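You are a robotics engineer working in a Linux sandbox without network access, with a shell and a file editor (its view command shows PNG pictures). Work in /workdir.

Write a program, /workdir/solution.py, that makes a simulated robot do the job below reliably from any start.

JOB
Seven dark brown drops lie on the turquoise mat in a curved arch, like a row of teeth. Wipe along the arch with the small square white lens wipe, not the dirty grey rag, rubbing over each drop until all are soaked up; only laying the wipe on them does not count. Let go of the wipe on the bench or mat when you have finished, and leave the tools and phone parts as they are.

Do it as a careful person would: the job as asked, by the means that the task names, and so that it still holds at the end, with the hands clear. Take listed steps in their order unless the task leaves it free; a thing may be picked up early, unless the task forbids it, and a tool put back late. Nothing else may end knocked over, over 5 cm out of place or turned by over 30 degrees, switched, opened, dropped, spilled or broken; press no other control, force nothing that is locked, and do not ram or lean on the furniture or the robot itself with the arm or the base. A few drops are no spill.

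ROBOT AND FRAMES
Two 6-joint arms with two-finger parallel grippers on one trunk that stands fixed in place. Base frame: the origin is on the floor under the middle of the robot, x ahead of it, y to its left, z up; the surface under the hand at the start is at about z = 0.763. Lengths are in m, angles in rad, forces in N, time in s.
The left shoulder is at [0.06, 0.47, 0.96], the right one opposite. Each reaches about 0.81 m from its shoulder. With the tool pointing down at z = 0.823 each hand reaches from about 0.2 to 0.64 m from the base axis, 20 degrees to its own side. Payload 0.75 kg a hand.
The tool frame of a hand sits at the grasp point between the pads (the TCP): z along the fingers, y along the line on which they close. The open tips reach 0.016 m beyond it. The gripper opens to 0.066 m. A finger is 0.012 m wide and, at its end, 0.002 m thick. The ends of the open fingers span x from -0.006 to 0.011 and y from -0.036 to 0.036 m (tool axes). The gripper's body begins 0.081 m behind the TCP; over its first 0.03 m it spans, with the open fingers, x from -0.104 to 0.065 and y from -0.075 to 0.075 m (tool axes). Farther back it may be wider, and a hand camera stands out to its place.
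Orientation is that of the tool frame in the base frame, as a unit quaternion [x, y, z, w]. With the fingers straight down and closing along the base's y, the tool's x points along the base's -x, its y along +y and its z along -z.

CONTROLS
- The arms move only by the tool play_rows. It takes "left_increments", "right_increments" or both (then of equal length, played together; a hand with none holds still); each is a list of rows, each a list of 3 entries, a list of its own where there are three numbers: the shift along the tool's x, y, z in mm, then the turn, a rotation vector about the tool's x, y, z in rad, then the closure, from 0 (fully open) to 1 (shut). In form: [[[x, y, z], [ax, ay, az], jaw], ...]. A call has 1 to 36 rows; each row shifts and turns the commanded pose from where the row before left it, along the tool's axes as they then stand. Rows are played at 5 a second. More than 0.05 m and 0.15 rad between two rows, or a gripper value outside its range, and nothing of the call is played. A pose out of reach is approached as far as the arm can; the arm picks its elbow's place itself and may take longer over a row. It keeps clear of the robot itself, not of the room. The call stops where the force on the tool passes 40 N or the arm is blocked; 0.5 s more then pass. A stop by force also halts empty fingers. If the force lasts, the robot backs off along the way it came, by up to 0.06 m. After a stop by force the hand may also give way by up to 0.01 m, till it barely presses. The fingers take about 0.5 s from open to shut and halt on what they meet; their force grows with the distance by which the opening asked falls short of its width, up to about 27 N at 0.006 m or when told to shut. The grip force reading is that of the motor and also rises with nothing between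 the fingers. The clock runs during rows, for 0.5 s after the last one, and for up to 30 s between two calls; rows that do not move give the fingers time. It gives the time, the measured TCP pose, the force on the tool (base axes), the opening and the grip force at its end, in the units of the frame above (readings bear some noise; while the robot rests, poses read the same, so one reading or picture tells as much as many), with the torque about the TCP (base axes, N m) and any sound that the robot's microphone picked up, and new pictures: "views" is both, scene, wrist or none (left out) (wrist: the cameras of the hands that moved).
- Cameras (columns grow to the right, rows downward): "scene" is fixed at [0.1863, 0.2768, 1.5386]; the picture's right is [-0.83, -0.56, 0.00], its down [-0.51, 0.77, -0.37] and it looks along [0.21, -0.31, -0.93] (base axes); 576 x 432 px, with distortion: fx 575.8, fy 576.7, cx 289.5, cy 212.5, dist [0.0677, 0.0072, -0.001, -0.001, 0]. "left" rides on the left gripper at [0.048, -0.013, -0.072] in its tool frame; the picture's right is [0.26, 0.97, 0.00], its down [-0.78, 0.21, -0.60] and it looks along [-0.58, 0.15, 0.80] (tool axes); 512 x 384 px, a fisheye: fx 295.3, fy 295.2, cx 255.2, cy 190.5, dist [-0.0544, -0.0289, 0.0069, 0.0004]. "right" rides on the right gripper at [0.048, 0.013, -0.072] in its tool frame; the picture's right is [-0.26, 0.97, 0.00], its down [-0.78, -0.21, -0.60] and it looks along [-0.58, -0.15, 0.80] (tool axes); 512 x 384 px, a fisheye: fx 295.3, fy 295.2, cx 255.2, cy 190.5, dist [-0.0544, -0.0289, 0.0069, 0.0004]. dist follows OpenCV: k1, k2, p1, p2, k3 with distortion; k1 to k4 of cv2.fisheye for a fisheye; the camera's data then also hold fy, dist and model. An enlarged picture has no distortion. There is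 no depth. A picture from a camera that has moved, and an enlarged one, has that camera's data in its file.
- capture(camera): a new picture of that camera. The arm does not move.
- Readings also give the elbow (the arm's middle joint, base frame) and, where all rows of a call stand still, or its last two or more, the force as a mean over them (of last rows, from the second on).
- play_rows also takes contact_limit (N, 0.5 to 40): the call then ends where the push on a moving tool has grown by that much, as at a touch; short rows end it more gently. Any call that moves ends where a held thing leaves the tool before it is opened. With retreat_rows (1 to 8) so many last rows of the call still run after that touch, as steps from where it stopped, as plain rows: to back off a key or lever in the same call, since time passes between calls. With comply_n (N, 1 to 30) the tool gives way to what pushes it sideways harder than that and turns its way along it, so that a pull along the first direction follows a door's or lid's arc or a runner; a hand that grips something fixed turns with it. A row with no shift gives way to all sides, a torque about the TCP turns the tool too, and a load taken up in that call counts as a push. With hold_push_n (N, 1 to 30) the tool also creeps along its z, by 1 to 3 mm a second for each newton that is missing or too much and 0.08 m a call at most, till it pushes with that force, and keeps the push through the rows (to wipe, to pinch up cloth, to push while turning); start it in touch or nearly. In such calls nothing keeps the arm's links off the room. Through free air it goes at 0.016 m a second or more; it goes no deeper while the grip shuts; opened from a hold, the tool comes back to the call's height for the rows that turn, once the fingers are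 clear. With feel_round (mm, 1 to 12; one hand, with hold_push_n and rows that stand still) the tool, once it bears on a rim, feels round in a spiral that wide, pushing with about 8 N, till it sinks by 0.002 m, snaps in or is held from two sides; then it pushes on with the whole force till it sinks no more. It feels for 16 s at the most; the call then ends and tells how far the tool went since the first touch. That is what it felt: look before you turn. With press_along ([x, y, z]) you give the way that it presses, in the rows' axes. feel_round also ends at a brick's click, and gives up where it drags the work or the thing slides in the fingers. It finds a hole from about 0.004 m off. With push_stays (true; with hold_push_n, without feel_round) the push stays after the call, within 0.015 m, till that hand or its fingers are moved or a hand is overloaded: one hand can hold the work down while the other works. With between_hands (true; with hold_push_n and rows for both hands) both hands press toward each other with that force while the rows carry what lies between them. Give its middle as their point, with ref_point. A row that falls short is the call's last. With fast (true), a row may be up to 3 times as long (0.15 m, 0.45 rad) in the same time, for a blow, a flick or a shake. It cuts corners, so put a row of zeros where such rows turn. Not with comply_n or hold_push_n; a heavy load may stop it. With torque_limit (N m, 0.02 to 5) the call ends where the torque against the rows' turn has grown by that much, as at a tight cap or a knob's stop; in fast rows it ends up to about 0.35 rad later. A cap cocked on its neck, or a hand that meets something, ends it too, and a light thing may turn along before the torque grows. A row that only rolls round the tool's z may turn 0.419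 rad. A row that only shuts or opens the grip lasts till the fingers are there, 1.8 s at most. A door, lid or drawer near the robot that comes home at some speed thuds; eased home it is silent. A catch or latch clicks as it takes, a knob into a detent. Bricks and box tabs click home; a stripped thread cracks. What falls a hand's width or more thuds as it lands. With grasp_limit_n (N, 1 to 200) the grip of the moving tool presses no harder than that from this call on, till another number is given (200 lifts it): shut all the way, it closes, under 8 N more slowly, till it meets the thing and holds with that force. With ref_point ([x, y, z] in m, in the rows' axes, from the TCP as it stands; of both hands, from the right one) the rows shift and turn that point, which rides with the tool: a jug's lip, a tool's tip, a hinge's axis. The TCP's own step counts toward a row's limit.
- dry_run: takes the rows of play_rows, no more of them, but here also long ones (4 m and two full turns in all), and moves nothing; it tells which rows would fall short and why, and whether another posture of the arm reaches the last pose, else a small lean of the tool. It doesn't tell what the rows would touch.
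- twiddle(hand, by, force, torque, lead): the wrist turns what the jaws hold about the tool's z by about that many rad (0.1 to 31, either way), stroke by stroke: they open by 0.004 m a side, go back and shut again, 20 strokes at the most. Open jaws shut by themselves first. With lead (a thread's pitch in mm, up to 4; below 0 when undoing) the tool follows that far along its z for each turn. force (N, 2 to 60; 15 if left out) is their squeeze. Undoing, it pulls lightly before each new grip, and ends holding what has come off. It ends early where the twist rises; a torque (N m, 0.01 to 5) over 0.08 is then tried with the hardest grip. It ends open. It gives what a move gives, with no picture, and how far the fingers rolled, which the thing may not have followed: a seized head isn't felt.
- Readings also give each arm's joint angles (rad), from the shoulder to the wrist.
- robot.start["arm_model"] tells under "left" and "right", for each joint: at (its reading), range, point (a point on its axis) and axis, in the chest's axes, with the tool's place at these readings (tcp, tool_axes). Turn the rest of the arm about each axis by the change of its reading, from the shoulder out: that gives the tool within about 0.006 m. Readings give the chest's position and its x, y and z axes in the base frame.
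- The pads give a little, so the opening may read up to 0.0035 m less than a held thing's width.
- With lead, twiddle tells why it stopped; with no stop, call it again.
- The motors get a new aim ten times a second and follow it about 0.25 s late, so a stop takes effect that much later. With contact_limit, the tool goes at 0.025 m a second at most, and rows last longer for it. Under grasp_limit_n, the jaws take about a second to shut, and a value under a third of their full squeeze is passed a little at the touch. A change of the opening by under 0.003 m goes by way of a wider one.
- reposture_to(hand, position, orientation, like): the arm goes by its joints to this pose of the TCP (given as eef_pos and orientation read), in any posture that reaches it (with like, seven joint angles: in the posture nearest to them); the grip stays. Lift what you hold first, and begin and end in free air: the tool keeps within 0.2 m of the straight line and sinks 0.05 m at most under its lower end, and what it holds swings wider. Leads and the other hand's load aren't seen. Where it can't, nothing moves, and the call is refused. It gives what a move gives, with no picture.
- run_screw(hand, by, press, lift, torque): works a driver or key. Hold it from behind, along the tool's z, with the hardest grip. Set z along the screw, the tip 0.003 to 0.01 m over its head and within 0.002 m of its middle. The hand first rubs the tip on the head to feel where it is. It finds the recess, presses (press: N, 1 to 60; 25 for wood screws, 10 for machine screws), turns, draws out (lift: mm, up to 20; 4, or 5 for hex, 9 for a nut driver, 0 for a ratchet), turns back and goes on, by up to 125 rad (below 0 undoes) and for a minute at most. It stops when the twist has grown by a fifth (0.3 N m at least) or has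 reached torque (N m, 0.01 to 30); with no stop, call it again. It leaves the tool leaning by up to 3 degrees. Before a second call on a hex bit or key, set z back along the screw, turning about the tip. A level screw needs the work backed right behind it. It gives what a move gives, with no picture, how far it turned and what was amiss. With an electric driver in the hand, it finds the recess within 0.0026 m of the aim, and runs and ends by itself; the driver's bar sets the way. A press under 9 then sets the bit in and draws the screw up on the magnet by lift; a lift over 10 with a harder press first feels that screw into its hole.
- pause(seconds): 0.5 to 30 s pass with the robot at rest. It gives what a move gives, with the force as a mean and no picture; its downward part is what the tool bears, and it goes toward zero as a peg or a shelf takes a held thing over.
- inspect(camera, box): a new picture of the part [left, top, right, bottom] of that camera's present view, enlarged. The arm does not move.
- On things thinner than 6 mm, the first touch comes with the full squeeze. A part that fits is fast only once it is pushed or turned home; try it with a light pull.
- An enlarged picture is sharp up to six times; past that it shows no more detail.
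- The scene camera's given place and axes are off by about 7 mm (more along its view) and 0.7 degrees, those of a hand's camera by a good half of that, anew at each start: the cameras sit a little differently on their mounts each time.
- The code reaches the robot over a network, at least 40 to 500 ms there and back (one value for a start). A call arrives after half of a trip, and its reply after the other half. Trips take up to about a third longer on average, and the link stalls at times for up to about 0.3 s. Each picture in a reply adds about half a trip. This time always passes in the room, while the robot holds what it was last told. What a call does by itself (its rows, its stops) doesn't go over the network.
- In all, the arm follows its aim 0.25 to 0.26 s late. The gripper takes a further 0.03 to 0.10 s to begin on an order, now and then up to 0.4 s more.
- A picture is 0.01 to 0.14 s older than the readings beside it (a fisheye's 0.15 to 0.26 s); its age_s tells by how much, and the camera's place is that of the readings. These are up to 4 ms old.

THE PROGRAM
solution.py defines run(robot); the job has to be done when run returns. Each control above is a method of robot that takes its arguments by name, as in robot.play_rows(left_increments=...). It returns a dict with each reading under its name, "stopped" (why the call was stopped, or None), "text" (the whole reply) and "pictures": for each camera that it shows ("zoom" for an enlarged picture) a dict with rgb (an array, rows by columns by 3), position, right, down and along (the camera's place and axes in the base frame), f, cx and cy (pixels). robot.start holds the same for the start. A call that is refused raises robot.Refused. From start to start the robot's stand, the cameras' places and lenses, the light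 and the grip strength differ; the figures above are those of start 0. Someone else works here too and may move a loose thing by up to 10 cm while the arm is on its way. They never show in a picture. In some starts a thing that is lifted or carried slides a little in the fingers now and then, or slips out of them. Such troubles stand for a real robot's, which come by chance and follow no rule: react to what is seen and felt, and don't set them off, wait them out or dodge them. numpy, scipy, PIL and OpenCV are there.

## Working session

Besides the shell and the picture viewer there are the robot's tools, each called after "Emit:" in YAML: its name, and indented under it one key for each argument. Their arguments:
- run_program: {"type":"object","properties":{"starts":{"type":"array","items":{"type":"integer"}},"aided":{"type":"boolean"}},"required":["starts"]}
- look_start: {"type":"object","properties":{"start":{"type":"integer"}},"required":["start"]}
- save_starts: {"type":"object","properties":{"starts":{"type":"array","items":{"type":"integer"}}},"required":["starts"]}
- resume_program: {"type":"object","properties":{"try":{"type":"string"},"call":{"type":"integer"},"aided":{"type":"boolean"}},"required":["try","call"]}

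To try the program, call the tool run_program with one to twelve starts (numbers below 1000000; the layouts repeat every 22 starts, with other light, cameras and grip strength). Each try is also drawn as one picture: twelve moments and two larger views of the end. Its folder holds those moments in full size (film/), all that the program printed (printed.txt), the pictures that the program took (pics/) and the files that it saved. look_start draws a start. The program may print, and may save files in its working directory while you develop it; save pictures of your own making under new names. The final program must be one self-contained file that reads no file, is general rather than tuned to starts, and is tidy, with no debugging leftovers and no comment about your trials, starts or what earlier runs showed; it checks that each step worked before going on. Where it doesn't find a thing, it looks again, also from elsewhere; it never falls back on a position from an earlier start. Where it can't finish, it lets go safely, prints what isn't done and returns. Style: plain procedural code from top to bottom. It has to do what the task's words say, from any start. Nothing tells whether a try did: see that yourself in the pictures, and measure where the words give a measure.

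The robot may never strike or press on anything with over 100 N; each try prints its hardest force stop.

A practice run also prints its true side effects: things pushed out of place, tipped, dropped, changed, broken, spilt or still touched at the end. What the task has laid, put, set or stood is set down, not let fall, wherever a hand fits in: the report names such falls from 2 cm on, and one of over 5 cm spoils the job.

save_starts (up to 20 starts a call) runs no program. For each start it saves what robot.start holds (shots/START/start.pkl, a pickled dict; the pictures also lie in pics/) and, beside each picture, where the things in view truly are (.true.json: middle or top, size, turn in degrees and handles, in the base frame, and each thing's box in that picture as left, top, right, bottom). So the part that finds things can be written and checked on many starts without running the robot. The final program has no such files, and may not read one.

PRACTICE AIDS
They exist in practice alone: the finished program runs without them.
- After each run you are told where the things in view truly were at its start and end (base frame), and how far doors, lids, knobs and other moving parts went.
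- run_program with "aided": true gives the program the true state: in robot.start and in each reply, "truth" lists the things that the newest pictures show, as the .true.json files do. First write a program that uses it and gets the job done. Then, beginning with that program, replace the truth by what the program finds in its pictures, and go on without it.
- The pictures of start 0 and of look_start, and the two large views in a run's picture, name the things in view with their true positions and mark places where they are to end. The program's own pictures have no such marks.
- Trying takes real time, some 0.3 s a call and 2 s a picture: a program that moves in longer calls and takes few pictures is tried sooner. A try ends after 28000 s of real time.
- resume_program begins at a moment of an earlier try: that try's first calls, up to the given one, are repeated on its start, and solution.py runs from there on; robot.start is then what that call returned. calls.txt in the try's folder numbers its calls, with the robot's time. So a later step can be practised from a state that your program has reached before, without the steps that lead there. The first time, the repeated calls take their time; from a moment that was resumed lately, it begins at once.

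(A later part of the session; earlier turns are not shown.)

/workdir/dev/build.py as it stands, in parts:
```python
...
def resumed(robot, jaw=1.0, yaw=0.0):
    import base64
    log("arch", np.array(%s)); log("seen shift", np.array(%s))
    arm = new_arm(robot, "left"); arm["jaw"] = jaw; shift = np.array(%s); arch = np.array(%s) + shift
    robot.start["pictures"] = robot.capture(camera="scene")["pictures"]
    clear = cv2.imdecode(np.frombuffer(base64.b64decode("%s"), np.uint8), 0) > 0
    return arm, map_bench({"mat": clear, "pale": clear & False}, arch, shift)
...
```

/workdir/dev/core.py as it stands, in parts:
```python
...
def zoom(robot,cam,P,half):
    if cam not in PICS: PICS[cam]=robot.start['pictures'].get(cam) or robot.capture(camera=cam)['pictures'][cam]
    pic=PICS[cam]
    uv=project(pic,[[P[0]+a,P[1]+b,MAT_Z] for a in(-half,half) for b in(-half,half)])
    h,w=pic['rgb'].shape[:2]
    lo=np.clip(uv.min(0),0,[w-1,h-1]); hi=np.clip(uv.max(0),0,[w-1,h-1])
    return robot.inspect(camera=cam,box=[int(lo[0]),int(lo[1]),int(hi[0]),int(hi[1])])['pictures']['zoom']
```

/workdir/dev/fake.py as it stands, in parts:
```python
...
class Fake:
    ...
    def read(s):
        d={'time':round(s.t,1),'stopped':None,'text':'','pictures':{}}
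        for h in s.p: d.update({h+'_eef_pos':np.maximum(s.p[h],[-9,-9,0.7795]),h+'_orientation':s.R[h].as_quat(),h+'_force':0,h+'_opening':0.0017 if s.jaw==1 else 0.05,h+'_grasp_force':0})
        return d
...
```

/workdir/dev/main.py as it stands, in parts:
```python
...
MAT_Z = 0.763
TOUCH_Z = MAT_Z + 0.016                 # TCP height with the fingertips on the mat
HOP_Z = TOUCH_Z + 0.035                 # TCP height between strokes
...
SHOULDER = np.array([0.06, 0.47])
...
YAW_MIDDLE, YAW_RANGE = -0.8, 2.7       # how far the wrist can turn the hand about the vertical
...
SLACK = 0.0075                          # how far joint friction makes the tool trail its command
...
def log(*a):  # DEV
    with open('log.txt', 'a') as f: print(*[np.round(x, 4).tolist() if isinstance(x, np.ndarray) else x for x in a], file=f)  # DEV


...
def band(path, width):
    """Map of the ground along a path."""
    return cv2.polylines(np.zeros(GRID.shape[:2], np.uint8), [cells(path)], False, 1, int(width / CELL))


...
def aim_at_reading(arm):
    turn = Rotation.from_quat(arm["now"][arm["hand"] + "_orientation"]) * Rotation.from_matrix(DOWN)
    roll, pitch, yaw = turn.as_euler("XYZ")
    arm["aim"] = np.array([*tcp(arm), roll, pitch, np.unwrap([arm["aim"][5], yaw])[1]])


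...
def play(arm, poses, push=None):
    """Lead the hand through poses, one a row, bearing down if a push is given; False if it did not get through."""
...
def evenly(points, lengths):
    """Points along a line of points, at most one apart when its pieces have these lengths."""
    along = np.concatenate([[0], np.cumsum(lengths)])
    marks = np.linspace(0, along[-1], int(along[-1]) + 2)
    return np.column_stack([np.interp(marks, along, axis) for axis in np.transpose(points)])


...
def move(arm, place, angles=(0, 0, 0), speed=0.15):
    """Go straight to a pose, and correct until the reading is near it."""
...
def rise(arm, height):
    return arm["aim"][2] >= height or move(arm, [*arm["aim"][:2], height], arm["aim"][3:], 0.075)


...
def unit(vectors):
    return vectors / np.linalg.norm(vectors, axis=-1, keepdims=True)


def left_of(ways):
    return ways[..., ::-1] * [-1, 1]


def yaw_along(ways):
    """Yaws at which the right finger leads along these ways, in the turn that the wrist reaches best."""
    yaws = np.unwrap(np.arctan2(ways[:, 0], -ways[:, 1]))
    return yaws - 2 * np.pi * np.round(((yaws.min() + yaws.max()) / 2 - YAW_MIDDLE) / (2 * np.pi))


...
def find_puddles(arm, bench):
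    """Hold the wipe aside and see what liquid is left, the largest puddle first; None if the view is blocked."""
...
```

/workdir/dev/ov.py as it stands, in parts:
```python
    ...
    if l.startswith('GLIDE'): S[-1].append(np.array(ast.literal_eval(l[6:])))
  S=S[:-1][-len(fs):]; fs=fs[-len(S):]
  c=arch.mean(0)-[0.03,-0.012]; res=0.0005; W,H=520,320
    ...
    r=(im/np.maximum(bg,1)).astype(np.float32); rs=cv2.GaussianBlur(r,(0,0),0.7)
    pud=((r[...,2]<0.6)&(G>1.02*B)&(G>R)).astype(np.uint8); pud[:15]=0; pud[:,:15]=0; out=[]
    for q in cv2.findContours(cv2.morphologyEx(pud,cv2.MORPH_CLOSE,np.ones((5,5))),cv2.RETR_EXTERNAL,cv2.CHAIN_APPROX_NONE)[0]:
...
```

```bash
cd /workdir; cat runs/026_start0/log.txt | cut -c1-200 | head -n 90; nproc
```

```text
    7  t 2.2 [0.1932, -0.1781, 1.0473] [-3.0, -2.0, 3.0] [0.0, 0.0, 0.0] F [5.9, 13.6, 5.2] open 0.066   
    5  t 4.2 [0.3616, 0.4189, 0.9967] [-2.0, 1.0, 3.0] [0.0, 0.0, 0.0] F [14.2, -3.7, 2.1] open 0.0657   
arch [[0.3999, 0.1164], [0.4259, 0.1095], [0.4433, 0.0927], [0.4503, 0.0677], [0.443, 0.044], [0.4257, 0.0246], [0.4004, 0.0191]]
    13  t 10.2 [0.4229, 0.0733, 0.9106] [-1.0, -6.0, -2.0] [0.0, 0.0, 0.0] F [-17.2, 19.6, -4.1] open 0.0657   
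    5  t 12.3 [0.4248, 0.0677, 0.8216] [-3.0, 0.0, -8.0] [0.0, 0.0, 0.0] F [5.5, -4.7, 4.9] open 0.0657   
seen [[0.399, 0.111], [0.4228, 0.1034], [0.438, 0.0864], [0.442, 0.0626], [0.4343, 0.0411], [0.4171, 0.0244], [0.3936, 0.0209]] shift [-0.0068, -0.0053] from 6
    4  t 17.2 [0.4197, 0.0724, 0.847] [2.0, -5.0, 22.0] [0.0, 0.0, 0.0] F [-2.0, 2.6, -8.3] open 0.0657   
    2  t 18.8 [0.4237, 0.067, 0.8674] [0.0, -4.0, 17.0] [0.0, 0.0, 0.0] F [-6.3, 7.2, -7.0] open 0.0657   
    5  t 20.9 [0.3953, 0.1889, 0.8602] [-1.0, 1.0, 9.0] [0.0, 0.0, 0.0] F [14.3, -13.4, -3.2] open 0.0657   
wipe [0.3891, 0.1897] hand camera [0.3921, 0.1968]
    2  t 25.0 [0.3987, 0.1854, 0.8229] [-6.0, 0.0, -9.0] [0.0, 0.0, 0.0] F [3.7, -2.5, 5.7] open 0.0461   
    3  t 26.6 [0.399, 0.1845, 0.7894] [-6.0, 1.0, -8.0] [0.0, 0.0, 0.0] F [4.5, -3.2, 6.4] open 0.0461   
    3 4 t 28.2 [0.3991, 0.1842, 0.7828] [-6.0, 2.0, -2.0] [0.0, 0.0, 0.0] F [3.7, -2.4, 5.2] open 0.0461   
    3 4 t 29.8 [0.3994, 0.1841, 0.7797] [-6.0, 2.0, -7.0] [0.0, 0.0, 0.0] F [1.6, -1.3, 11.0] open 0.0463   
    3 4 t 31.5 [0.3994, 0.1841, 0.7796] [-6.0, 2.0, -10.0] [0.0, 0.0, 0.0] F [4.0, -2.3, 8.8] open 0.0463   
    3  t 33.3 [0.3994, 0.1846, 0.7786] [-6.0, 1.0, -9.0] [0.0, 0.0, 0.0] F [5.4, -3.0, 7.0] open 0.0   
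    3  t 34.9 [0.3912, 0.1908, 0.8026] [2.0, -5.0, 11.0] [0.0, 0.0, 0.0] F [0.4, 0.3, -9.1] open 0.0   
PINCH 0 False 0.0 21.0
    4  t 36.7 [0.391, 0.19, 0.8577] [2.0, -4.0, 11.0] [0.0, 0.0, 0.0] F [-1.5, 2.1, -8.8] open 0.0656   
    1  t 37.9 [0.3926, 0.1909, 0.8598] [2.0, -1.0, 9.0] [0.0, 0.0, 0.0] F [5.5, -6.0, -6.6] open 0.0656   
wipe [0.3891, 0.1897] hand camera [0.3914, 0.1959]
    2  t 42.1 [0.3969, 0.184, 0.8228] [-4.0, 2.0, -9.0] [-0.05, 0.0, 0.0] F [3.4, -2.8, 6.0] open 0.0457   
    3  t 43.7 [0.398, 0.1831, 0.7905] [-5.0, 3.0, -9.0] [-0.05, 0.0, 0.0] F [3.2, -3.8, 5.4] open 0.0457   
    3 4 t 45.3 [0.3982, 0.1833, 0.7843] [-5.0, 2.0, -3.0] [-0.05, 0.0, 0.0] F [3.6, -3.8, 5.7] open 0.0457   
    3 4 t 47.0 [0.3977, 0.1837, 0.7804] [-5.0, 2.0, -6.0] [-0.05, 0.0, 0.0] F [0.3, -1.3, 12.7] open 0.0465   
    3 4 t 48.6 [0.3976, 0.1838, 0.7804] [-4.0, 2.0, -10.0] [-0.05, 0.0, 0.0] F [-1.1, 0.7, 8.9] open 0.046   
    3  t 50.4 [0.3976, 0.1839, 0.7801] [-4.0, 2.0, -10.0] [-0.05, 0.0, 0.0] F [1.9, -3.1, 5.4] open 0.0001   
    3  t 52.0 [0.3895, 0.1895, 0.8043] [4.0, -4.0, 10.0] [-0.05, 0.0, 0.0] F [-1.4, 0.3, -9.0] open 0.0001   
PINCH -0.05 False 0.0001 20.9
    4  t 53.8 [0.3913, 0.1884, 0.8577] [2.0, -3.0, 11.0] [-0.05, 0.0, 0.0] F [-2.3, 1.1, -9.8] open 0.0659   
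    1  t 55.1 [0.3938, 0.1935, 0.8634] [0.0, -4.0, 6.0] [0.0, 0.0, 0.0] F [-5.1, 4.2, -7.0] open 0.0659   
wipe [0.3891, 0.1897] hand camera [0.3917, 0.1952]
    2  t 59.2 [0.3978, 0.1856, 0.8269] [-5.0, 0.0, -13.0] [0.05, 0.0, 0.0] F [4.1, -1.7, 5.6] open 0.0459   
    3  t 60.8 [0.3987, 0.184, 0.7925] [-6.0, 2.0, -11.0] [0.05, 0.0, 0.0] F [3.5, -2.8, 5.5] open 0.0459   
    3 4 t 62.4 [0.3984, 0.1842, 0.7856] [-5.0, 2.0, -5.0] [0.05, 0.0, 0.0] F [2.7, -2.6, 4.4] open 0.0459   
    3 4 t 64.0 [0.3984, 0.1842, 0.7793] [-5.0, 2.0, -4.0] [0.05, 0.0, 0.0] F [2.5, -2.0, 6.7] open 0.0459   
    3 4 t 65.7 [0.3985, 0.1841, 0.7791] [-5.0, 2.0, -10.0] [0.05, 0.0, 0.0] F [-0.2, 0.5, 10.8] open 0.0457   
    3  t 72.1 [0.3982, 0.1826, 0.7789] [-5.0, 3.0, -10.0] [0.05, 0.0, 0.0] F [-1.7, 1.3, 10.6] open 0.002   
    3  t 73.7 [0.3903, 0.1899, 0.8016] [3.0, -4.0, 12.0] [0.05, 0.0, 0.0] F [1.0, -0.8, -8.9] open 0.002   
PINCH 0.05 True 0.002 8.9
    13  t 77.4 [0.3509, 0.1174, 0.8172] [-2.0, -3.0, -3.0] [-0.0, -0.0, 1.57] F [-9.4, 14.3, 1.5] open 0.002   
    5  t 79.4 [0.3796, 0.1168, 0.7792] [-1.0, -2.0, -4.0] [-0.0, -0.0, 1.57] F [-11.4, 11.4, 4.8] open 0.002   
    33 2 t 87.0 [0.4411, 0.0257, 0.7791] [-10.0, -3.0, -4.0] [-0.14, -0.12, -0.64] F [8.0, -5.1, 7.6] open 0.002   
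    32 2 t 94.4 [0.3476, 0.0404, 0.7777] [-7.0, 13.0, -9.0] [0.0, 0.0, -3.1] F [12.8, -24.1, 7.9] open 0.002   
    32 2 t 101.8 [0.3446, 0.181, 0.7787] [-7.0, 12.0, -11.0] [-0.0, -0.0, -3.14] F [8.8, -18.6, 7.7] open 0.002   
    4  t 103.6 [0.3374, 0.1979, 0.8014] [0.0, -5.0, 13.0] [-0.0, -0.0, -3.14] F [0.6, -1.2, -8.9] open 0.002   
    19  t 108.5 [0.3472, 0.1586, 0.8161] [-4.0, -5.0, -2.0] [0.0, 0.0, -0.78] F [-10.2, 13.6, 1.3] open 0.002   
    19  t 113.3 [0.352, 0.1191, 0.8162] [-3.0, -5.0, -2.0] [-0.0, -0.0, 1.57] F [-10.9, 13.6, 1.0] open 0.002   
    5  t 115.3 [0.3798, 0.1176, 0.7783] [-1.0, -3.0, -3.0] [-0.0, -0.0, 1.57] F [-12.8, 13.4, 5.7] open 0.002   
    31 2 t 122.5 [0.447, 0.0791, 0.7781] [-6.0, -6.0, -3.0] [-0.03, -0.03, 0.46] F [-10.5, 13.4, 6.9] open 0.002   
    31 2 t 129.9 [0.436, 0.0231, 0.7792] [-27.0, -10.0, -11.0] [-0.15, -0.12, -1.09] F [20.6, -11.7, 7.8] open 0.002   
    30 2 t 136.9 [0.3661, 0.0493, 0.7778] [-6.0, 12.0, -9.0] [0.0, 0.0, -3.13] F [13.4, -23.4, 8.3] open 0.002   
    30 2 t 143.9 [0.364, 0.1812, 0.7786] [-6.0, 11.0, -11.0] [-0.0, -0.0, -3.14] F [9.3, -19.5, 9.0] open 0.002   
    4  t 145.8 [0.358, 0.1978, 0.8023] [-0.0, -5.0, 12.0] [-0.0, -0.0, -3.14] F [2.2, -2.4, -8.3] open 0.002   
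arch rubbed True
    26  t 152.2 [0.3866, 0.2025, 0.8497] [-4.0, -1.0, 4.0] [-0.7, 0.0, 0.0] F [10.4, -6.7, -6.0] open 0.002   
hidden 0.0
SURVEY t 152.2 area 85 [(21, 0.384, 0.037), (18, 0.445, 0.047), (18, 0.447, 0.073), (16, 0.409, 0.012), (11, 0.355, 0.04)]
STROKE [0.3836, 0.0366] to [0.3351, 0.1104] cost 0.96 path [[0.3756, 0.0216], [0.3754, 0.0412], [0.3721, 0.0593], [0.3653, 0.0764], [0.3553, 0.0918], [0.3424, 0.1049]]
    26  t 159.7 [0.3812, 0.0091, 0.8147] [-4.0, -6.0, -1.0] [-0.06, -0.04, -3.14] F [-14.2, 20.5, 2.0] open 0.002   
    5  t 161.7 [0.3789, 0.031, 0.7774] [-2.0, 2.0, -2.0] [-0.06, -0.04, -3.14] F [11.6, -20.4, 4.5] open 0.002   
    24 2 t 167.5 [0.3382, 0.1115, 0.7783] [-15.0, 1.0, -3.0] [-0.0, -0.0, -2.22] F [15.6, -16.6, 6.9] open 0.002   
    4  t 169.3 [0.3249, 0.1223, 0.799] [-1.0, -10.0, 15.0] [-0.0, -0.0, -2.22] F [3.1, -3.5, -7.1] open 0.002   
STROKE [0.4446, 0.0471] to [0.3893, -0.021] cost 1.74 path [[0.4484, 0.0637], [0.4533, 0.0435], [0.4514, 0.0205], [0.4407, 0.0001], [0.423, -0.0146], [0.4009, -0.0212]]
    20  t 174.4 [0.4401, 0.0891, 0.8156] [-1.0, -5.0, -2.0] [-0.09, -0.09, 0.25] F [-16.2, 14.9, 2.2] open 0.002   
    5  t 176.4 [0.4496, 0.0624, 0.7785] [-3.0, -8.0, -3.0] [-0.09, -0.09, 0.25] F [-15.5, 18.2, 5.9] open 0.002   
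    30 2 t 183.4 [0.4043, -0.0111, 0.779] [-32.0, -6.0, -4.0] [-0.2, -0.14, -1.59] F [19.5, -14.0, 7.7] open 0.002   
    4  t 185.3 [0.3778, -0.0088, 0.7869] [-6.0, -8.0, 27.0] [-0.2, -0.14, -1.59] F [11.7, -18.4, -6.8] open 0.002   
    2  t 186.7 [0.3681, -0.0131, 0.7973] [-2.0, -12.0, 32.0] [-0.2, -0.14, -1.59] F [-1.5, 2.4, -9.6] open 0.002   
STROKE [0.4472, 0.0726] to [0.3741, 0.0907] cost 2.09 path [[0.4433, 0.0561], [0.4379, 0.0745], [0.4282, 0.088], [0.414, 0.0968], [0.3974, 0.0992], [0.3813, 0.0951]]
    11  t 189.9 [0.4536, 0.044, 0.8093] [-3.0, -5.0, 5.0] [-0.1, -0.09, -2.87] F [-18.1, 19.1, 1.2] open 0.002   
    5  t 191.9 [0.4486, 0.0615, 0.7777] [-6.0, 7.0, -3.0] [-0.1, -0.09, -2.87] F [15.6, -21.3, 6.3] open 0.002   
    23 2 t 197.6 [0.3877, 0.0976, 0.7787] [-26.0, -10.0, -4.0] [-0.0, -0.0, -1.04] F [16.6, -5.2, 7.6] open 0.002   
    4  t 199.4 [0.3649, 0.0981, 0.7976] [-3.0, -11.0, 16.0] [-0.0, -0.0, -1.04] F [0.5, -1.1, -8.5] open 0.0018   
STROKE [0.4088, 0.0122] to [0.3765, 0.1019] cost 1.12 path [[0.4049, -0.0043], [0.3998, 0.015], [0.3946, 0.0343], [0.3894, 0.0536], [0.3842, 0.0729], [0.3791, 0.0923]]
    15  t 203.4 [0.418, -0.0137, 0.816] [-6.0, -6.0, -2.0] [-0.18, -0.13, -2.88] F [-15.8, 22.3, 1.4] open 0.0018   
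    5  t 205.4 [0.4094, 0.007, 0.7767] [-5.0, 2.0, -2.0] [-0.18, -0.13, -2.88] F [14.1, -21.9, 1.6] open 0.0018   
    25 2 t 211.5 [0.3809, 0.1023, 0.7782] [-8.0, 9.0, -3.0] [-0.0, -0.0, -2.88] F [13.2, -20.0, 6.7] open 0.0018   
    4  t 213.3 [0.3739, 0.12, 0.7978] [-1.0, -9.0, 16.0] [-0.0, -0.0, -2.88] F [0.1, 1.0, -8.5] open 0.0018   
    24  t 219.3 [0.388, 0.2033, 0.8476] [-5.0, -2.0, 6.0] [-0.7, 0.0, 0.0] F [12.2, -6.1, -7.7] open 0.0018   
hidden 0.0
SURVEY t 219.3 area 208 [(71, 0.447, 0.07), (52, 0.345, 0.123), (51, 0.368, 0.104), (26, 0.376, -0.001), (8, 0.35, 0.091)]
STROKE [0.4471, 0.0701] to [0.3718, 0.0916] cost 2.17 path [[0.4471, 0.0546], [0.4416, 0.0734], [0.431, 0.0883], [0.4155, 0.098], [0.3974, 0.1008], [0.3797, 0.0963]]
    24  t 226.3 [0.459, 0.0433, 0.8159] [-5.0, -5.0, -2.0] [-0.11, -0.1, -2.87] F [-16.7, 18.1, 1.5] open 0.0018   
    5  t 228.4 [0.4506, 0.0631, 0.7777] [-5.0, 4.0, -3.0] [-0.11, -0.1, -2.87] F [15.7, -21.6, 2.2] open 0.0018   
    24 2 t 234.2 [0.3839, 0.0986, 0.7786] [-23.0, -10.0, -4.0] [-0.0, -0.0, -1.04] F [9.4, 2.3, 8.5] open 0.0022   
    4  t 236.0 [0.3627, 0.0991, 0.7966] [-2.0, -11.0, 17.0] [-0.0, -0.0, -1.04] F [-2.2, 1.9, -8.5] open 0.0019   
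STROKE [0.3454, 0.1228] to [0.3157, 0.2112] cost 4.32 path [[0.3532, 0.1094], [0.3391, 0.1238], [0.3272, 0.1408], [0.3189, 0.1599], [0.3145, 0.1802], [0.3143, 0.2009]]
    11  t 239.3 [0.3677, 0.1018, 0.7992] [0.0, -9.0, 15.0] [-0.0, -0.0, -2.36] F [0.6, 0.5, -7.3] open 0.0019   
    5  t 241.3 [0.357, 0.1144, 0.7787] [-10.0, -1.0, -4.0] [-0.0, -0.0, -2.36] F [14.5, -15.6, 2.2] open 0.0019   
2
```

```bash
cd /workdir; for r in runs/*; do echo $r $(tail -n 1 $r/calls.txt | cut -c1-60) $(ls $r/pics | grep -c zoom); done
```

```text
runs/003_start0 10 29.5 s inspect 2
runs/004_start0 40 74.3 s inspect 20
runs/005_start0 97 188.6 s play_rows 12
runs/005_start1 97 142.6 s play_rows 12
runs/005_start2 95 152.1 s play_rows 12
runs/006_start1 40 47.6 s inspect 28
runs/006_start10 48 65.4 s inspect 26
runs/006_start11 39 46.5 s inspect 28
runs/006_start2 39 51.5 s inspect 28
runs/006_start5 43 54.0 s inspect 26
runs/006_start7 88 125.7 s inspect 24
runs/007_start2 39 51.5 s inspect 2
runs/008_start2 68 301.8 s inspect 16
runs/009_start0 47 93.4 s play_rows 2
runs/009_start1 81 593.6 s inspect 14
runs/009_start2 38 66.5 s inspect 24
runs/009_start7 58 95.5 s inspect 20
runs/010_start2 53 89.2 s inspect 4
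runs/011_start2 68 339.4 s inspect 12
runs/012_start0 105 271.7 s inspect 20
runs/012_start1 86 150.4 s inspect 20
runs/012_start2 71 1001.7 s inspect 14
runs/013_start2 139 491.0 s inspect 8
runs/014_start2 135 1981.8 s inspect 18
runs/015_start1 88 226.5 s inspect 22
runs/015_start2 93 234.8 s inspect 22
runs/015_start7 98 264.9 s inspect 22
runs/016_start1 102 156.5 s inspect 14
runs/017_start2 65 109.8 s inspect 8
runs/018_start2 34 42.0 s play_rows 2
runs/019_start0 44 76.4 s capture 4
runs/019_start10 32 38.9 s capture 4
runs/019_start18 21 32.2 s capture 4
runs/019_start31 21 28.9 s capture 4
runs/019_start5 21 25.3 s capture 4
runs/019_start7 21 29.4 s capture 4
runs/020_start31 142 210.2 s inspect 6
runs/020_start5 146 252.9 s inspect 8
runs/020_start7 757 1389.0 s inspect 38
runs/021_start7 106 396.1 s capture 12
runs/022_start5 160 254.8 s inspect 22
runs/023_start7 81 186.4 s inspect 34
runs/024_start7 68 154.6 s inspect 12
runs/025_start7 54 115.3 s play_rows 6
runs/026_start0 181 512.4 s inspect 12
runs/027_start7 42 152.3 s inspect 6
```

```bash
cd /workdir; grep -n inspect runs/014_start2/calls.txt | tail -n 8; ls runs/014_start2/pics | grep zoom.png | tail -n 8; python - <<'E'
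from PIL import Image
import glob
fs=sorted(glob.glob('/workdir/runs/014_start2/pics/*zoom.png'),key=lambda f:int(f.split('/')[-1].split('_')[0]))
ims=[Image.open(f).convert('RGB') for f in fs[-6:]]
w,h=480,400
O=Image.new('RGB',(w*3,h*2))
for k,i in enumerate(ims):
    i.thumbnail((w,h)); O.paste(i,(w*(k%3),h*(k//3)))
O.save('/tmp/a.png')
E
```

```text
50:50 374.5 s inspect
61:61 682.2 s inspect
72:72 989.8 s inspect
83:83 1297.6 s inspect
94:94 1605.4 s inspect
105:105 1913.1 s inspect
116:116 1933.7 s inspect
135:135 1981.8 s inspect
070_zoom.png
089_zoom.png
105_zoom.png
121_zoom.png
135_zoom.png
149_zoom.png
160_zoom.png
180_zoom.png
```

View /tmp/a.png

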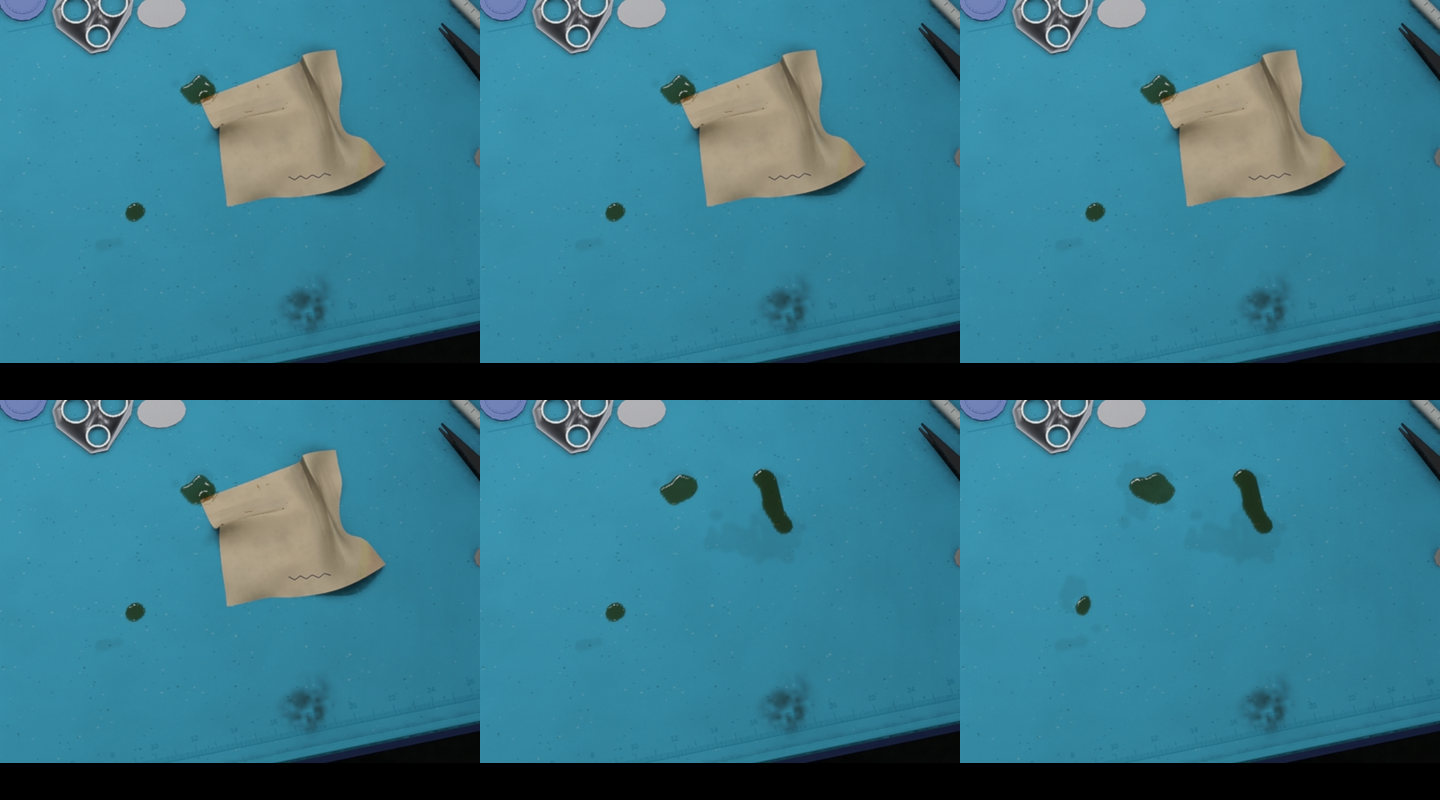

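```bash
cd /workdir; python dev/ov.py 026_start0:1:5 025_start7
```

```text
/026_start0/1 n 11 area 231 aOD 300 near sites 30Traceback (most recent call last):
  File "/workdir/dev/ov.py", line 41, in <module>
    for i,s in enumerate(S[k]): D.line([px(q) for q in s],fill=(0,0,255)); D.text(px(s[-1]),str(i),fill=(255,0,0))
                         ~^^^
IndexError: list index out of range
```

View /tmp/o.png

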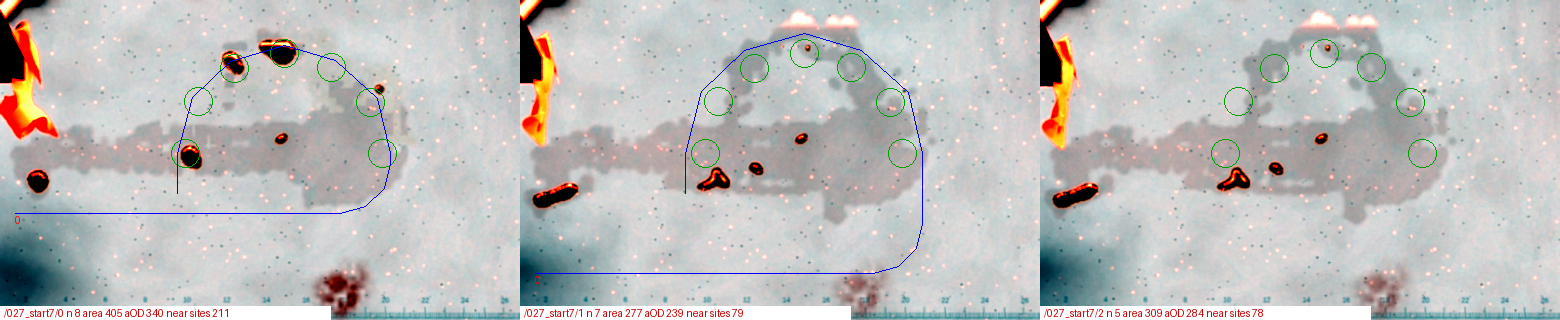

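```bash
cd /workdir; python - <<'E'
s=open('dev/ov.py').read()
s=s.replace("S=S[:-1][-len(fs):]; fs=fs[-len(S):]","S=S[:-1][-len(fs):] or [[]]*len(fs); fs=fs[-len(S):]")
open('dev/ov.py','w').write(s)
E
python dev/ov.py 026_start0:1:5 025_start7:1:3
```

```text
/026_start0/1 n 11 area 231 aOD 300 near sites 30
/026_start0/2 n 11 area 384 aOD 422 near sites 44
/026_start0/3 n 9 area 249 aOD 257 near sites 44
/026_start0/4 n 9 area 230 aOD 250 near sites 47
/025_start7/1 n 10 area 459 aOD 417 near sites 141
/025_start7/2 n 5 area 238 aOD 269 near sites 7
```

View /tmp/o.png

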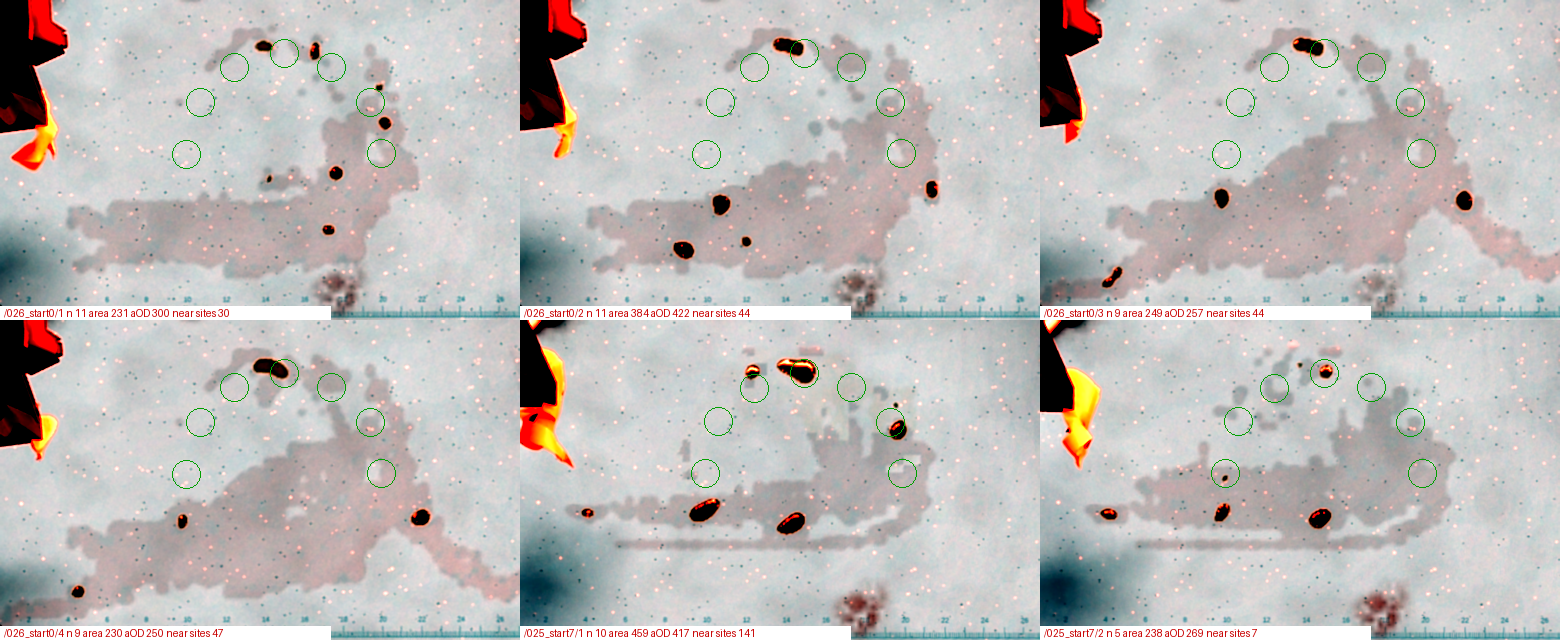

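```bash
cd /workdir; grep -n "15[0-3]\.[0-9] s" runs/026_start0/calls.txt; python - <<'E'
s=open('dev/ov.py').read()
s=s.replace("&(G>1.02*B)&(G>R))","&(G>1.02*B)&(G>R)&(r[...,1]>0.17))")
s=s.replace("    txt=","    print('   ',[round(o[0]) for o in out])\n    txt=")
open('dev/ov.py','w').write(s)
E
cat > dev/fly.py <<'E'
def fly(arm, path, speed, height):
    """one call: land on a slope, go along the path at a height, take off on a slope"""
    path = np.array(path); log("GLIDE", path)
    first, last = unit(path[1] - path[0]), unit(path[-1] - path[-2])
    marks = evenly(path, np.linalg.norm(np.diff(path, axis=0), axis=1) / (speed / 5))
    n = 3
    points = np.vstack([path[0] - first * 0.03 * np.arange(n, 0, -1)[:, None] / n, marks, path[-1] + last * 0.03 * np.arange(1, n + 1)[:, None] / n])
    z = np.concatenate([np.linspace(HOP_Z, TOUCH_Z + height, n + 1)[:-1], np.full(len(marks), TOUCH_Z + height), np.linspace(TOUCH_Z + height, HOP_Z + 0.01, n + 1)[1:]])
    ways = unit(gaussian_filter1d(np.gradient(points, axis=0), 2, axis=0, mode="nearest"))
    outward = unit(points - SHOULDER)
    lean = outward * np.clip(4 * (np.linalg.norm(points - SHOULDER, axis=1, keepdims=True) - 0.53), 0, 0.3)
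    aims = points - (TOUCH_Z - MAT_Z) * lean
    for axis in (outward, left_of(outward)):
        aims += SLACK * axis * np.clip(3 * (ways * axis).sum(axis=1, keepdims=True), -1, 1)
    yaws = np.clip(yaw_along(ways), YAW_MIDDLE - YAW_RANGE, YAW_MIDDLE + YAW_RANGE)
    poses = np.column_stack([aims, z, lean[:, 1], -lean[:, 0], yaws])
    rise(arm, HOP_Z); move(arm, poses[0, :3], poses[0, 3:])
    rows = poses[1:]
    return all(play(arm, part) for part in np.array_split(rows, np.ceil(len(rows) / 36)))
E
cat dev/fly.py > dev/x7.py; cat >> dev/x7.py <<'E'
def run(robot):
    arm, bench = resumed(robot); arm["aim"][5] = 0; aim_at_reading(arm)
    bench["rubbed"] += band(np.array([[0.36, 0.0], [0.36, 0.17]]), 0.07)
    find_puddles(arm, bench)
    lane = [[0.352, 0.07], [0.352, 0.16]]
    for speed, height in ((0.04, 0.006), (0.025, 0.006), (0.04, -0.004), (0.025, -0.004)):
        fly(arm, lane, speed, height); find_puddles(arm, bench)
E
python dev/build.py x7.py 026_start0; python dev/ov.py 026_start0:1:2
```

```text
57:57 152.2 s play_rows
58:58 152.8 s inspect
    [10, 20, 11, 15, 6, 16, 15, 76, 46]
/026_start0/1 n 9 area 214 aOD 256 near sites 30
```

Emit:
resume_program:
  try: "026_start0"
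  call: 57

```text
start 0: the program ran to its end; ended at 232 s after 19 calls; force stops 0; side effects: wipe is still touched; picture: runs/028_start0/film.png
truly, at the start (base frame, m): lens wipe middle [0.39, 0.19, 0.764], its own corners [[0.365, 0.242, 0.767], [0.343, 0.156, 0.763], [0.415, 0.139, 0.764], [0.436, 0.224, 0.766]], 100% lying open; film tab middle [0.397, 0.286, 0.76], turned -90.0 degrees; new screen middle [0.443, 0.33, 0.769], turned -178.0 degrees; backlight panel middle [0.426, 0.325, 0.761], turned -177.0 degrees; open phone frame middle [0.435, 0.328, 0.765], turned 179.0 degrees; contact strip middle [0.344, 0.377, 0.76], turned -90.0 degrees; contact strip middle [0.338, 0.379, 0.76], turned -90.0 degrees; tape wad middle [0.341, 0.392, 0.761], turned -90.0 degrees; charging port flex middle [0.484, 0.216, 0.766], turned -118.0 degrees; toothbrush head middle [0.473, 0.194, 0.769], turned -43.0 degrees; steel spatula middle [0.358, -0.104, 0.765], turned 54.0 degrees; black tweezers arm middle [0.396, -0.099, 0.767], turned to 3.0 degrees (shut 3.0, open 0.0); black tweezers middle [0.403, -0.095, 0.764], turned 29.0 degrees; glue syringe plunger middle [0.417, -0.108, 0.766], slid to 0.0 (shut 0.0, open 0.019); circuit strip middle [0.516, 0.183, 0.763], turned -90.0 degrees; keypad phone middle [0.561, 0.324, 0.767], turned -94.0 degrees
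truly, at the end (base frame, m): lens wipe middle [0.385, 0.188, 0.847], its own corners [[0.377, 0.186, 0.826], [0.373, 0.181, 0.844], [0.398, 0.188, 0.846], [0.395, 0.187, 0.831]], 10% lying open; toothbrush head middle [0.473, 0.194, 0.769], turned -43.0 degrees; charging port flex middle [0.484, 0.216, 0.766], turned -118.0 degrees; film tab middle [0.397, 0.286, 0.76], turned -90.0 degrees; circuit strip middle [0.516, 0.183, 0.763], turned -90.0 degrees; lens ring middle [0.519, 0.213, 0.764], turned -90.0 degrees; backlight panel middle [0.426, 0.325, 0.761], turned -177.0 degrees; new screen middle [0.443, 0.33, 0.769], turned -178.0 degrees; open phone frame middle [0.435, 0.328, 0.765], turned 179.0 degrees; round pry pick middle [0.513, 0.138, 0.764], turned -90.0 degrees; camera bezel middle [0.497, 0.104, 0.764], turned -90.0 degrees; plastic shim middle [0.52, 0.118, 0.764], turned -90.0 degrees; warranty label middle [0.546, 0.184, 0.763], turned -90.0 degrees; antenna strip middle [0.539, 0.15, 0.763], turned -90.0 degrees; earthing clip middle [0.546, 0.166, 0.766], turned -90.0 degrees; connector cover middle [0.549, 0.199, 0.763], turned -90.0 degrees
truly, parts that move: black tweezers arm turns from 3 (shut) to 0 (open) degrees: 3 at the start, 3 to 3 on the way, 3 at the end; glue syringe plunger slides from 0 (shut) to 19 (open) mm: 0 at the start, 0 to 0 on the way, 0 at the end; spray pump slides from 0 (shut) to 6 (open) mm: -0 at the start, -0 to -0 on the way, -0 at the end; laminator lid turns from 0 (shut) to 100 (open) degrees: -0 at the start, -0 to -0 on the way, -0 at the end; laminator power switch turns from -12 (shut) to 12 (open) degrees: -12 at the start, -12 to -12 on the way, -12 at the end
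```

```bash
cd /workdir; cut -c1-220 runs/028_start0/log.txt | grep -v "^arch\|^seen\|ZOOM\|hidden"; python dev/ov.py 028_start0 >/dev/null
```

```text
    1  t 154.4 [0.3834, 0.2032, 0.8521] [-0.0, -2.0, 2.0] [-0.7, 0.0, 0.0] F [14.1, -5.0, -7.8] open 0.0017   
SURVEY t 154.4 area 86 [(22, 0.384, 0.037), (18, 0.445, 0.047), (18, 0.447, 0.073), (17, 0.409, 0.012), (12, 0.355, 0.04)]
GLIDE [[0.352, 0.07], [0.352, 0.16]]
    26  t 161.9 [0.3569, 0.0545, 0.8214] [-3.0, -4.0, -7.0] [-0.0, -0.0, -3.14] F [-12.4, 16.5, 1.5] open 0.0017   
    18  t 166.5 [0.3516, 0.2, 0.8203] [0.0, 1.0, 4.0] [-0.0, -0.0, -3.14] F [11.4, -11.4, -5.7] open 0.0017   
    26  t 172.9 [0.3835, 0.2013, 0.8589] [-0.0, -0.0, -5.0] [-0.7, 0.0, 0.0] F [2.9, -2.6, -0.5] open 0.0017   
SURVEY t 172.9 area 86 [(21, 0.384, 0.037), (19, 0.445, 0.047), (17, 0.447, 0.073), (16, 0.409, 0.012), (12, 0.355, 0.04)]
GLIDE [[0.352, 0.07], [0.352, 0.16]]
    26  t 180.2 [0.3557, 0.054, 0.8209] [-2.0, -4.0, -7.0] [-0.0, -0.0, -3.14] F [-12.4, 17.5, 1.4] open 0.0017   
    25  t 186.2 [0.3511, 0.1997, 0.8196] [1.0, 1.0, 4.0] [-0.0, -0.0, -3.14] F [10.3, -10.9, -6.9] open 0.0017   
    26  t 192.7 [0.384, 0.2001, 0.8596] [-1.0, 1.0, -6.0] [-0.7, 0.0, 0.0] F [6.9, -4.2, -0.5] open 0.0017   
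SURVEY t 192.7 area 98 [(21, 0.384, 0.037), (18, 0.363, 0.166), (17, 0.409, 0.012), (16, 0.445, 0.047), (15, 0.448, 0.074), (11, 0.355, 0.04)]
GLIDE [[0.352, 0.07], [0.352, 0.16]]
    26  t 200.3 [0.3547, 0.0534, 0.8205] [-1.0, -3.0, -6.0] [-0.0, -0.0, -3.14] F [-12.4, 18.0, 0.7] open 0.0017   
    18  t 204.9 [0.3507, 0.1999, 0.8211] [1.0, 1.0, 3.0] [-0.0, -0.0, -3.14] F [11.1, -11.0, -6.2] open 0.0017   
    26  t 211.4 [0.3834, 0.1999, 0.8599] [-0.0, 1.0, -6.0] [-0.7, 0.0, 0.0] F [4.2, -2.7, 1.7] open 0.0017   
SURVEY t 211.4 area 136 [(54, 0.362, 0.165), (21, 0.384, 0.037), (18, 0.445, 0.047), (17, 0.409, 0.012), (14, 0.448, 0.074), (12, 0.355, 0.04)]
GLIDE [[0.352, 0.07], [0.352, 0.16]]
    26  t 218.8 [0.3544, 0.0526, 0.8206] [-0.0, -2.0, -7.0] [-0.0, -0.0, -3.14] F [-12.1, 18.2, 0.8] open 0.0017   
    25  t 224.9 [0.3488, 0.1986, 0.8195] [3.0, 2.0, 5.0] [-0.0, -0.0, -3.14] F [10.1, -11.1, -6.5] open 0.0017   
    26  t 231.4 [0.383, 0.1992, 0.8592] [0.0, 2.0, -5.0] [-0.7, 0.0, 0.0] F [6.9, -3.6, 1.0] open 0.0017   
SURVEY t 231.4 area 151 [(70, 0.364, 0.164), (21, 0.384, 0.037), (17, 0.444, 0.047), (17, 0.409, 0.012), (14, 0.448, 0.074), (12, 0.355, 0.04)]
```

View /tmp/o.png

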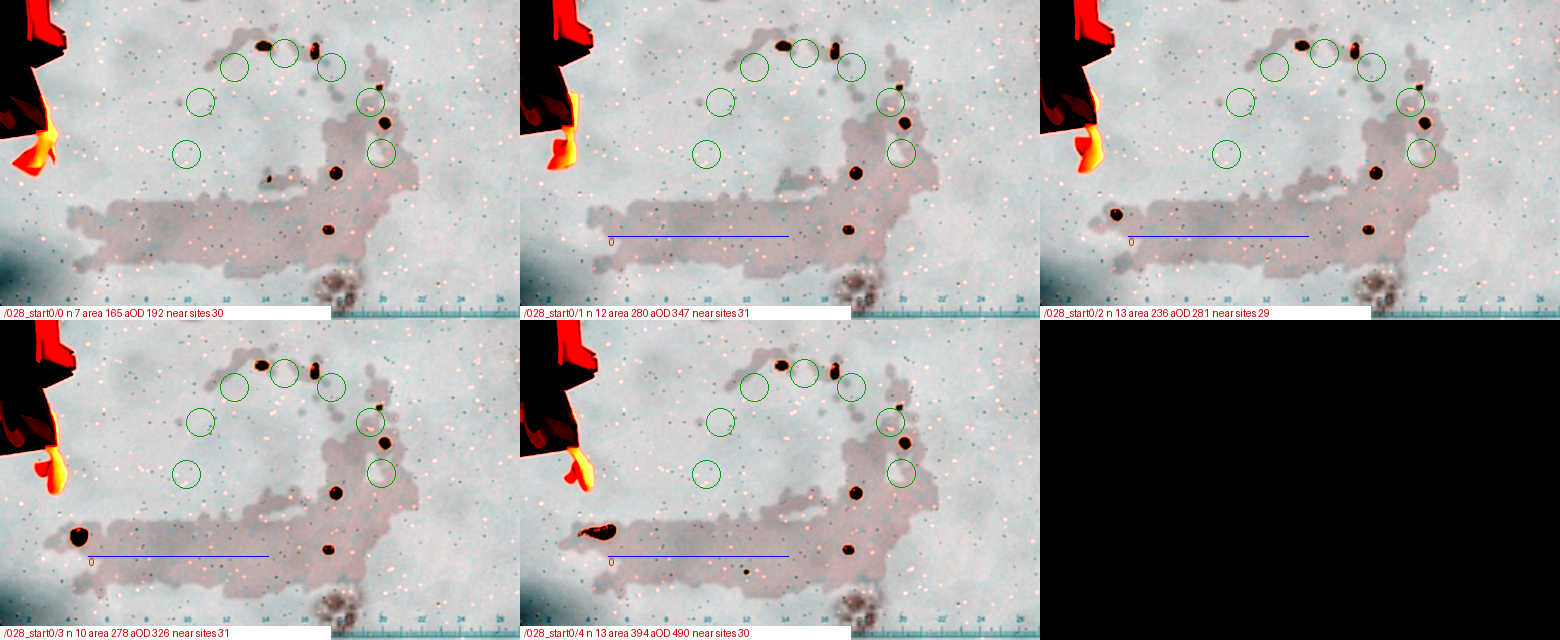

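```bash
cd /workdir; cat dev/fly.py > dev/x8.py; cat >> dev/x8.py <<'E'
def run(robot):
    arm, bench = resumed(robot); arm["aim"][5] = 0; aim_at_reading(arm)
    bench["rubbed"] += band(np.array([[0.36, -0.04], [0.36, 0.17]]), 0.07)
    for batch in ([((0.447, 0.073), (0.405, 0.16)), ((0.409, 0.012), (0.385, -0.05))],
                  [((0.445, 0.047), (0.395, 0.125)), ((0.355, 0.04), (0.355, -0.045))],
                  [((0.384, 0.037), (0.384, 0.15))]):
        for a, b in batch:
            a, b = np.array(a), np.array(b); way = unit(b - a)
            fly(arm, np.array([a - 0.015 * way, b]) + 0.008 * left_of(way), 0.022, -0.004)
        find_puddles(arm, bench)
E
python dev/build.py x8.py 026_start0
```

```text
(no output)
```

Emit:
resume_program:
  try: "026_start0"
  call: 57

```text
start 0: the program ran to its end; ended at 232 s after 17 calls; force stops 0; side effects: wipe is still touched; picture: runs/029_start0/film.png
truly, at the start (base frame, m): lens wipe middle [0.39, 0.19, 0.764], its own corners [[0.365, 0.242, 0.767], [0.343, 0.156, 0.763], [0.415, 0.139, 0.764], [0.436, 0.224, 0.766]], 100% lying open; film tab middle [0.397, 0.286, 0.76], turned -90.0 degrees; new screen middle [0.443, 0.33, 0.769], turned -178.0 degrees; backlight panel middle [0.426, 0.325, 0.761], turned -177.0 degrees; open phone frame middle [0.435, 0.328, 0.765], turned 179.0 degrees; contact strip middle [0.344, 0.377, 0.76], turned -90.0 degrees; contact strip middle [0.338, 0.379, 0.76], turned -90.0 degrees; tape wad middle [0.341, 0.392, 0.761], turned -90.0 degrees; charging port flex middle [0.484, 0.216, 0.766], turned -118.0 degrees; toothbrush head middle [0.473, 0.194, 0.769], turned -43.0 degrees; steel spatula middle [0.358, -0.104, 0.765],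 turned 54.0 degrees; black tweezers arm middle [0.396, -0.099, 0.767], turned to 3.0 degrees (shut 3.0, open 0.0); black tweezers middle [0.403, -0.095, 0.764], turned 29.0 degrees; glue syringe plunger middle [0.417, -0.108, 0.766], slid to 0.0 (shut 0.0, open 0.019); circuit strip middle [0.516, 0.183, 0.763], turned -90.0 degrees; keypad phone middle [0.561, 0.324, 0.767], turned -94.0 degrees
truly, at the end (base frame, m): lens wipe middle [0.386, 0.194, 0.839], its own corners [[0.382, 0.195, 0.821], [0.37, 0.194, 0.834], [0.4, 0.195, 0.837], [0.399, 0.193, 0.822]], 9% lying open; side key middle [0.447, 0.237, 0.766], turned -90.0 degrees; film tab middle [0.397, 0.286, 0.76], turned -90.0 degrees; toothbrush head middle [0.473, 0.194, 0.769], turned -43.0 degrees; charging port flex middle [0.484, 0.216, 0.766], turned -118.0 degrees; circuit strip middle [0.516, 0.183, 0.763], turned -90.0 degrees; lens ring middle [0.519, 0.213, 0.764], turned -90.0 degrees; backlight panel middle [0.426, 0.325, 0.761], turned -177.0 degrees; open phone frame middle [0.435, 0.328, 0.765], turned 179.0 degrees; new screen middle [0.443, 0.33, 0.769], turned -178.0 degrees; round pry pick middle [0.513, 0.138, 0.764], turned -90.0 degrees; camera bezel middle [0.497, 0.104, 0.764], turned -90.0 degrees; plastic shim middle [0.52, 0.118, 0.764], turned -90.0 degrees; warranty label middle [0.546, 0.184, 0.763], turned -90.0 degrees; antenna strip middle [0.539, 0.15, 0.763], turned -90.0 degrees; earthing clip middle [0.546, 0.166, 0.766], turned -90.0 degrees
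truly, parts that move: black tweezers arm turns from 3 (shut) to 0 (open) degrees: 3 at the start, 3 to 3 on the way, 3 at the end; glue syringe plunger slides from 0 (shut) to 19 (open) mm: 0 at the start, 0 to 0 on the way, 0 at the end; flux syringe plunger slides from 0 (shut) to 19 (open) mm: 0 at the start, 0 to 0 on the way, 0 at the end; steel tweezers arm turns from 3 (shut) to 0 (open) degrees: 3 at the start, 3 to 3 on the way, 3 at the end
```

```bash
cd /workdir; cut -c1-220 runs/029_start0/log.txt | grep "SURVEY"; python dev/ov.py 028_start0:0:1 029_start0 >/dev/null
```

```text
SURVEY t 180.2 area 141 [(70, 0.447, 0.07), (26, 0.392, -0.017), (21, 0.384, 0.037), (12, 0.426, 0.014), (12, 0.355, 0.04)]
SURVEY t 209.1 area 80 [(25, 0.392, -0.017), (21, 0.384, 0.037), (15, 0.359, -0.038), (11, 0.426, 0.014), (8, 0.447, 0.073)]
SURVEY t 231.2 area 65 [(25, 0.392, -0.017), (18, 0.359, -0.038), (12, 0.426, 0.014), (10, 0.447, 0.074)]
```

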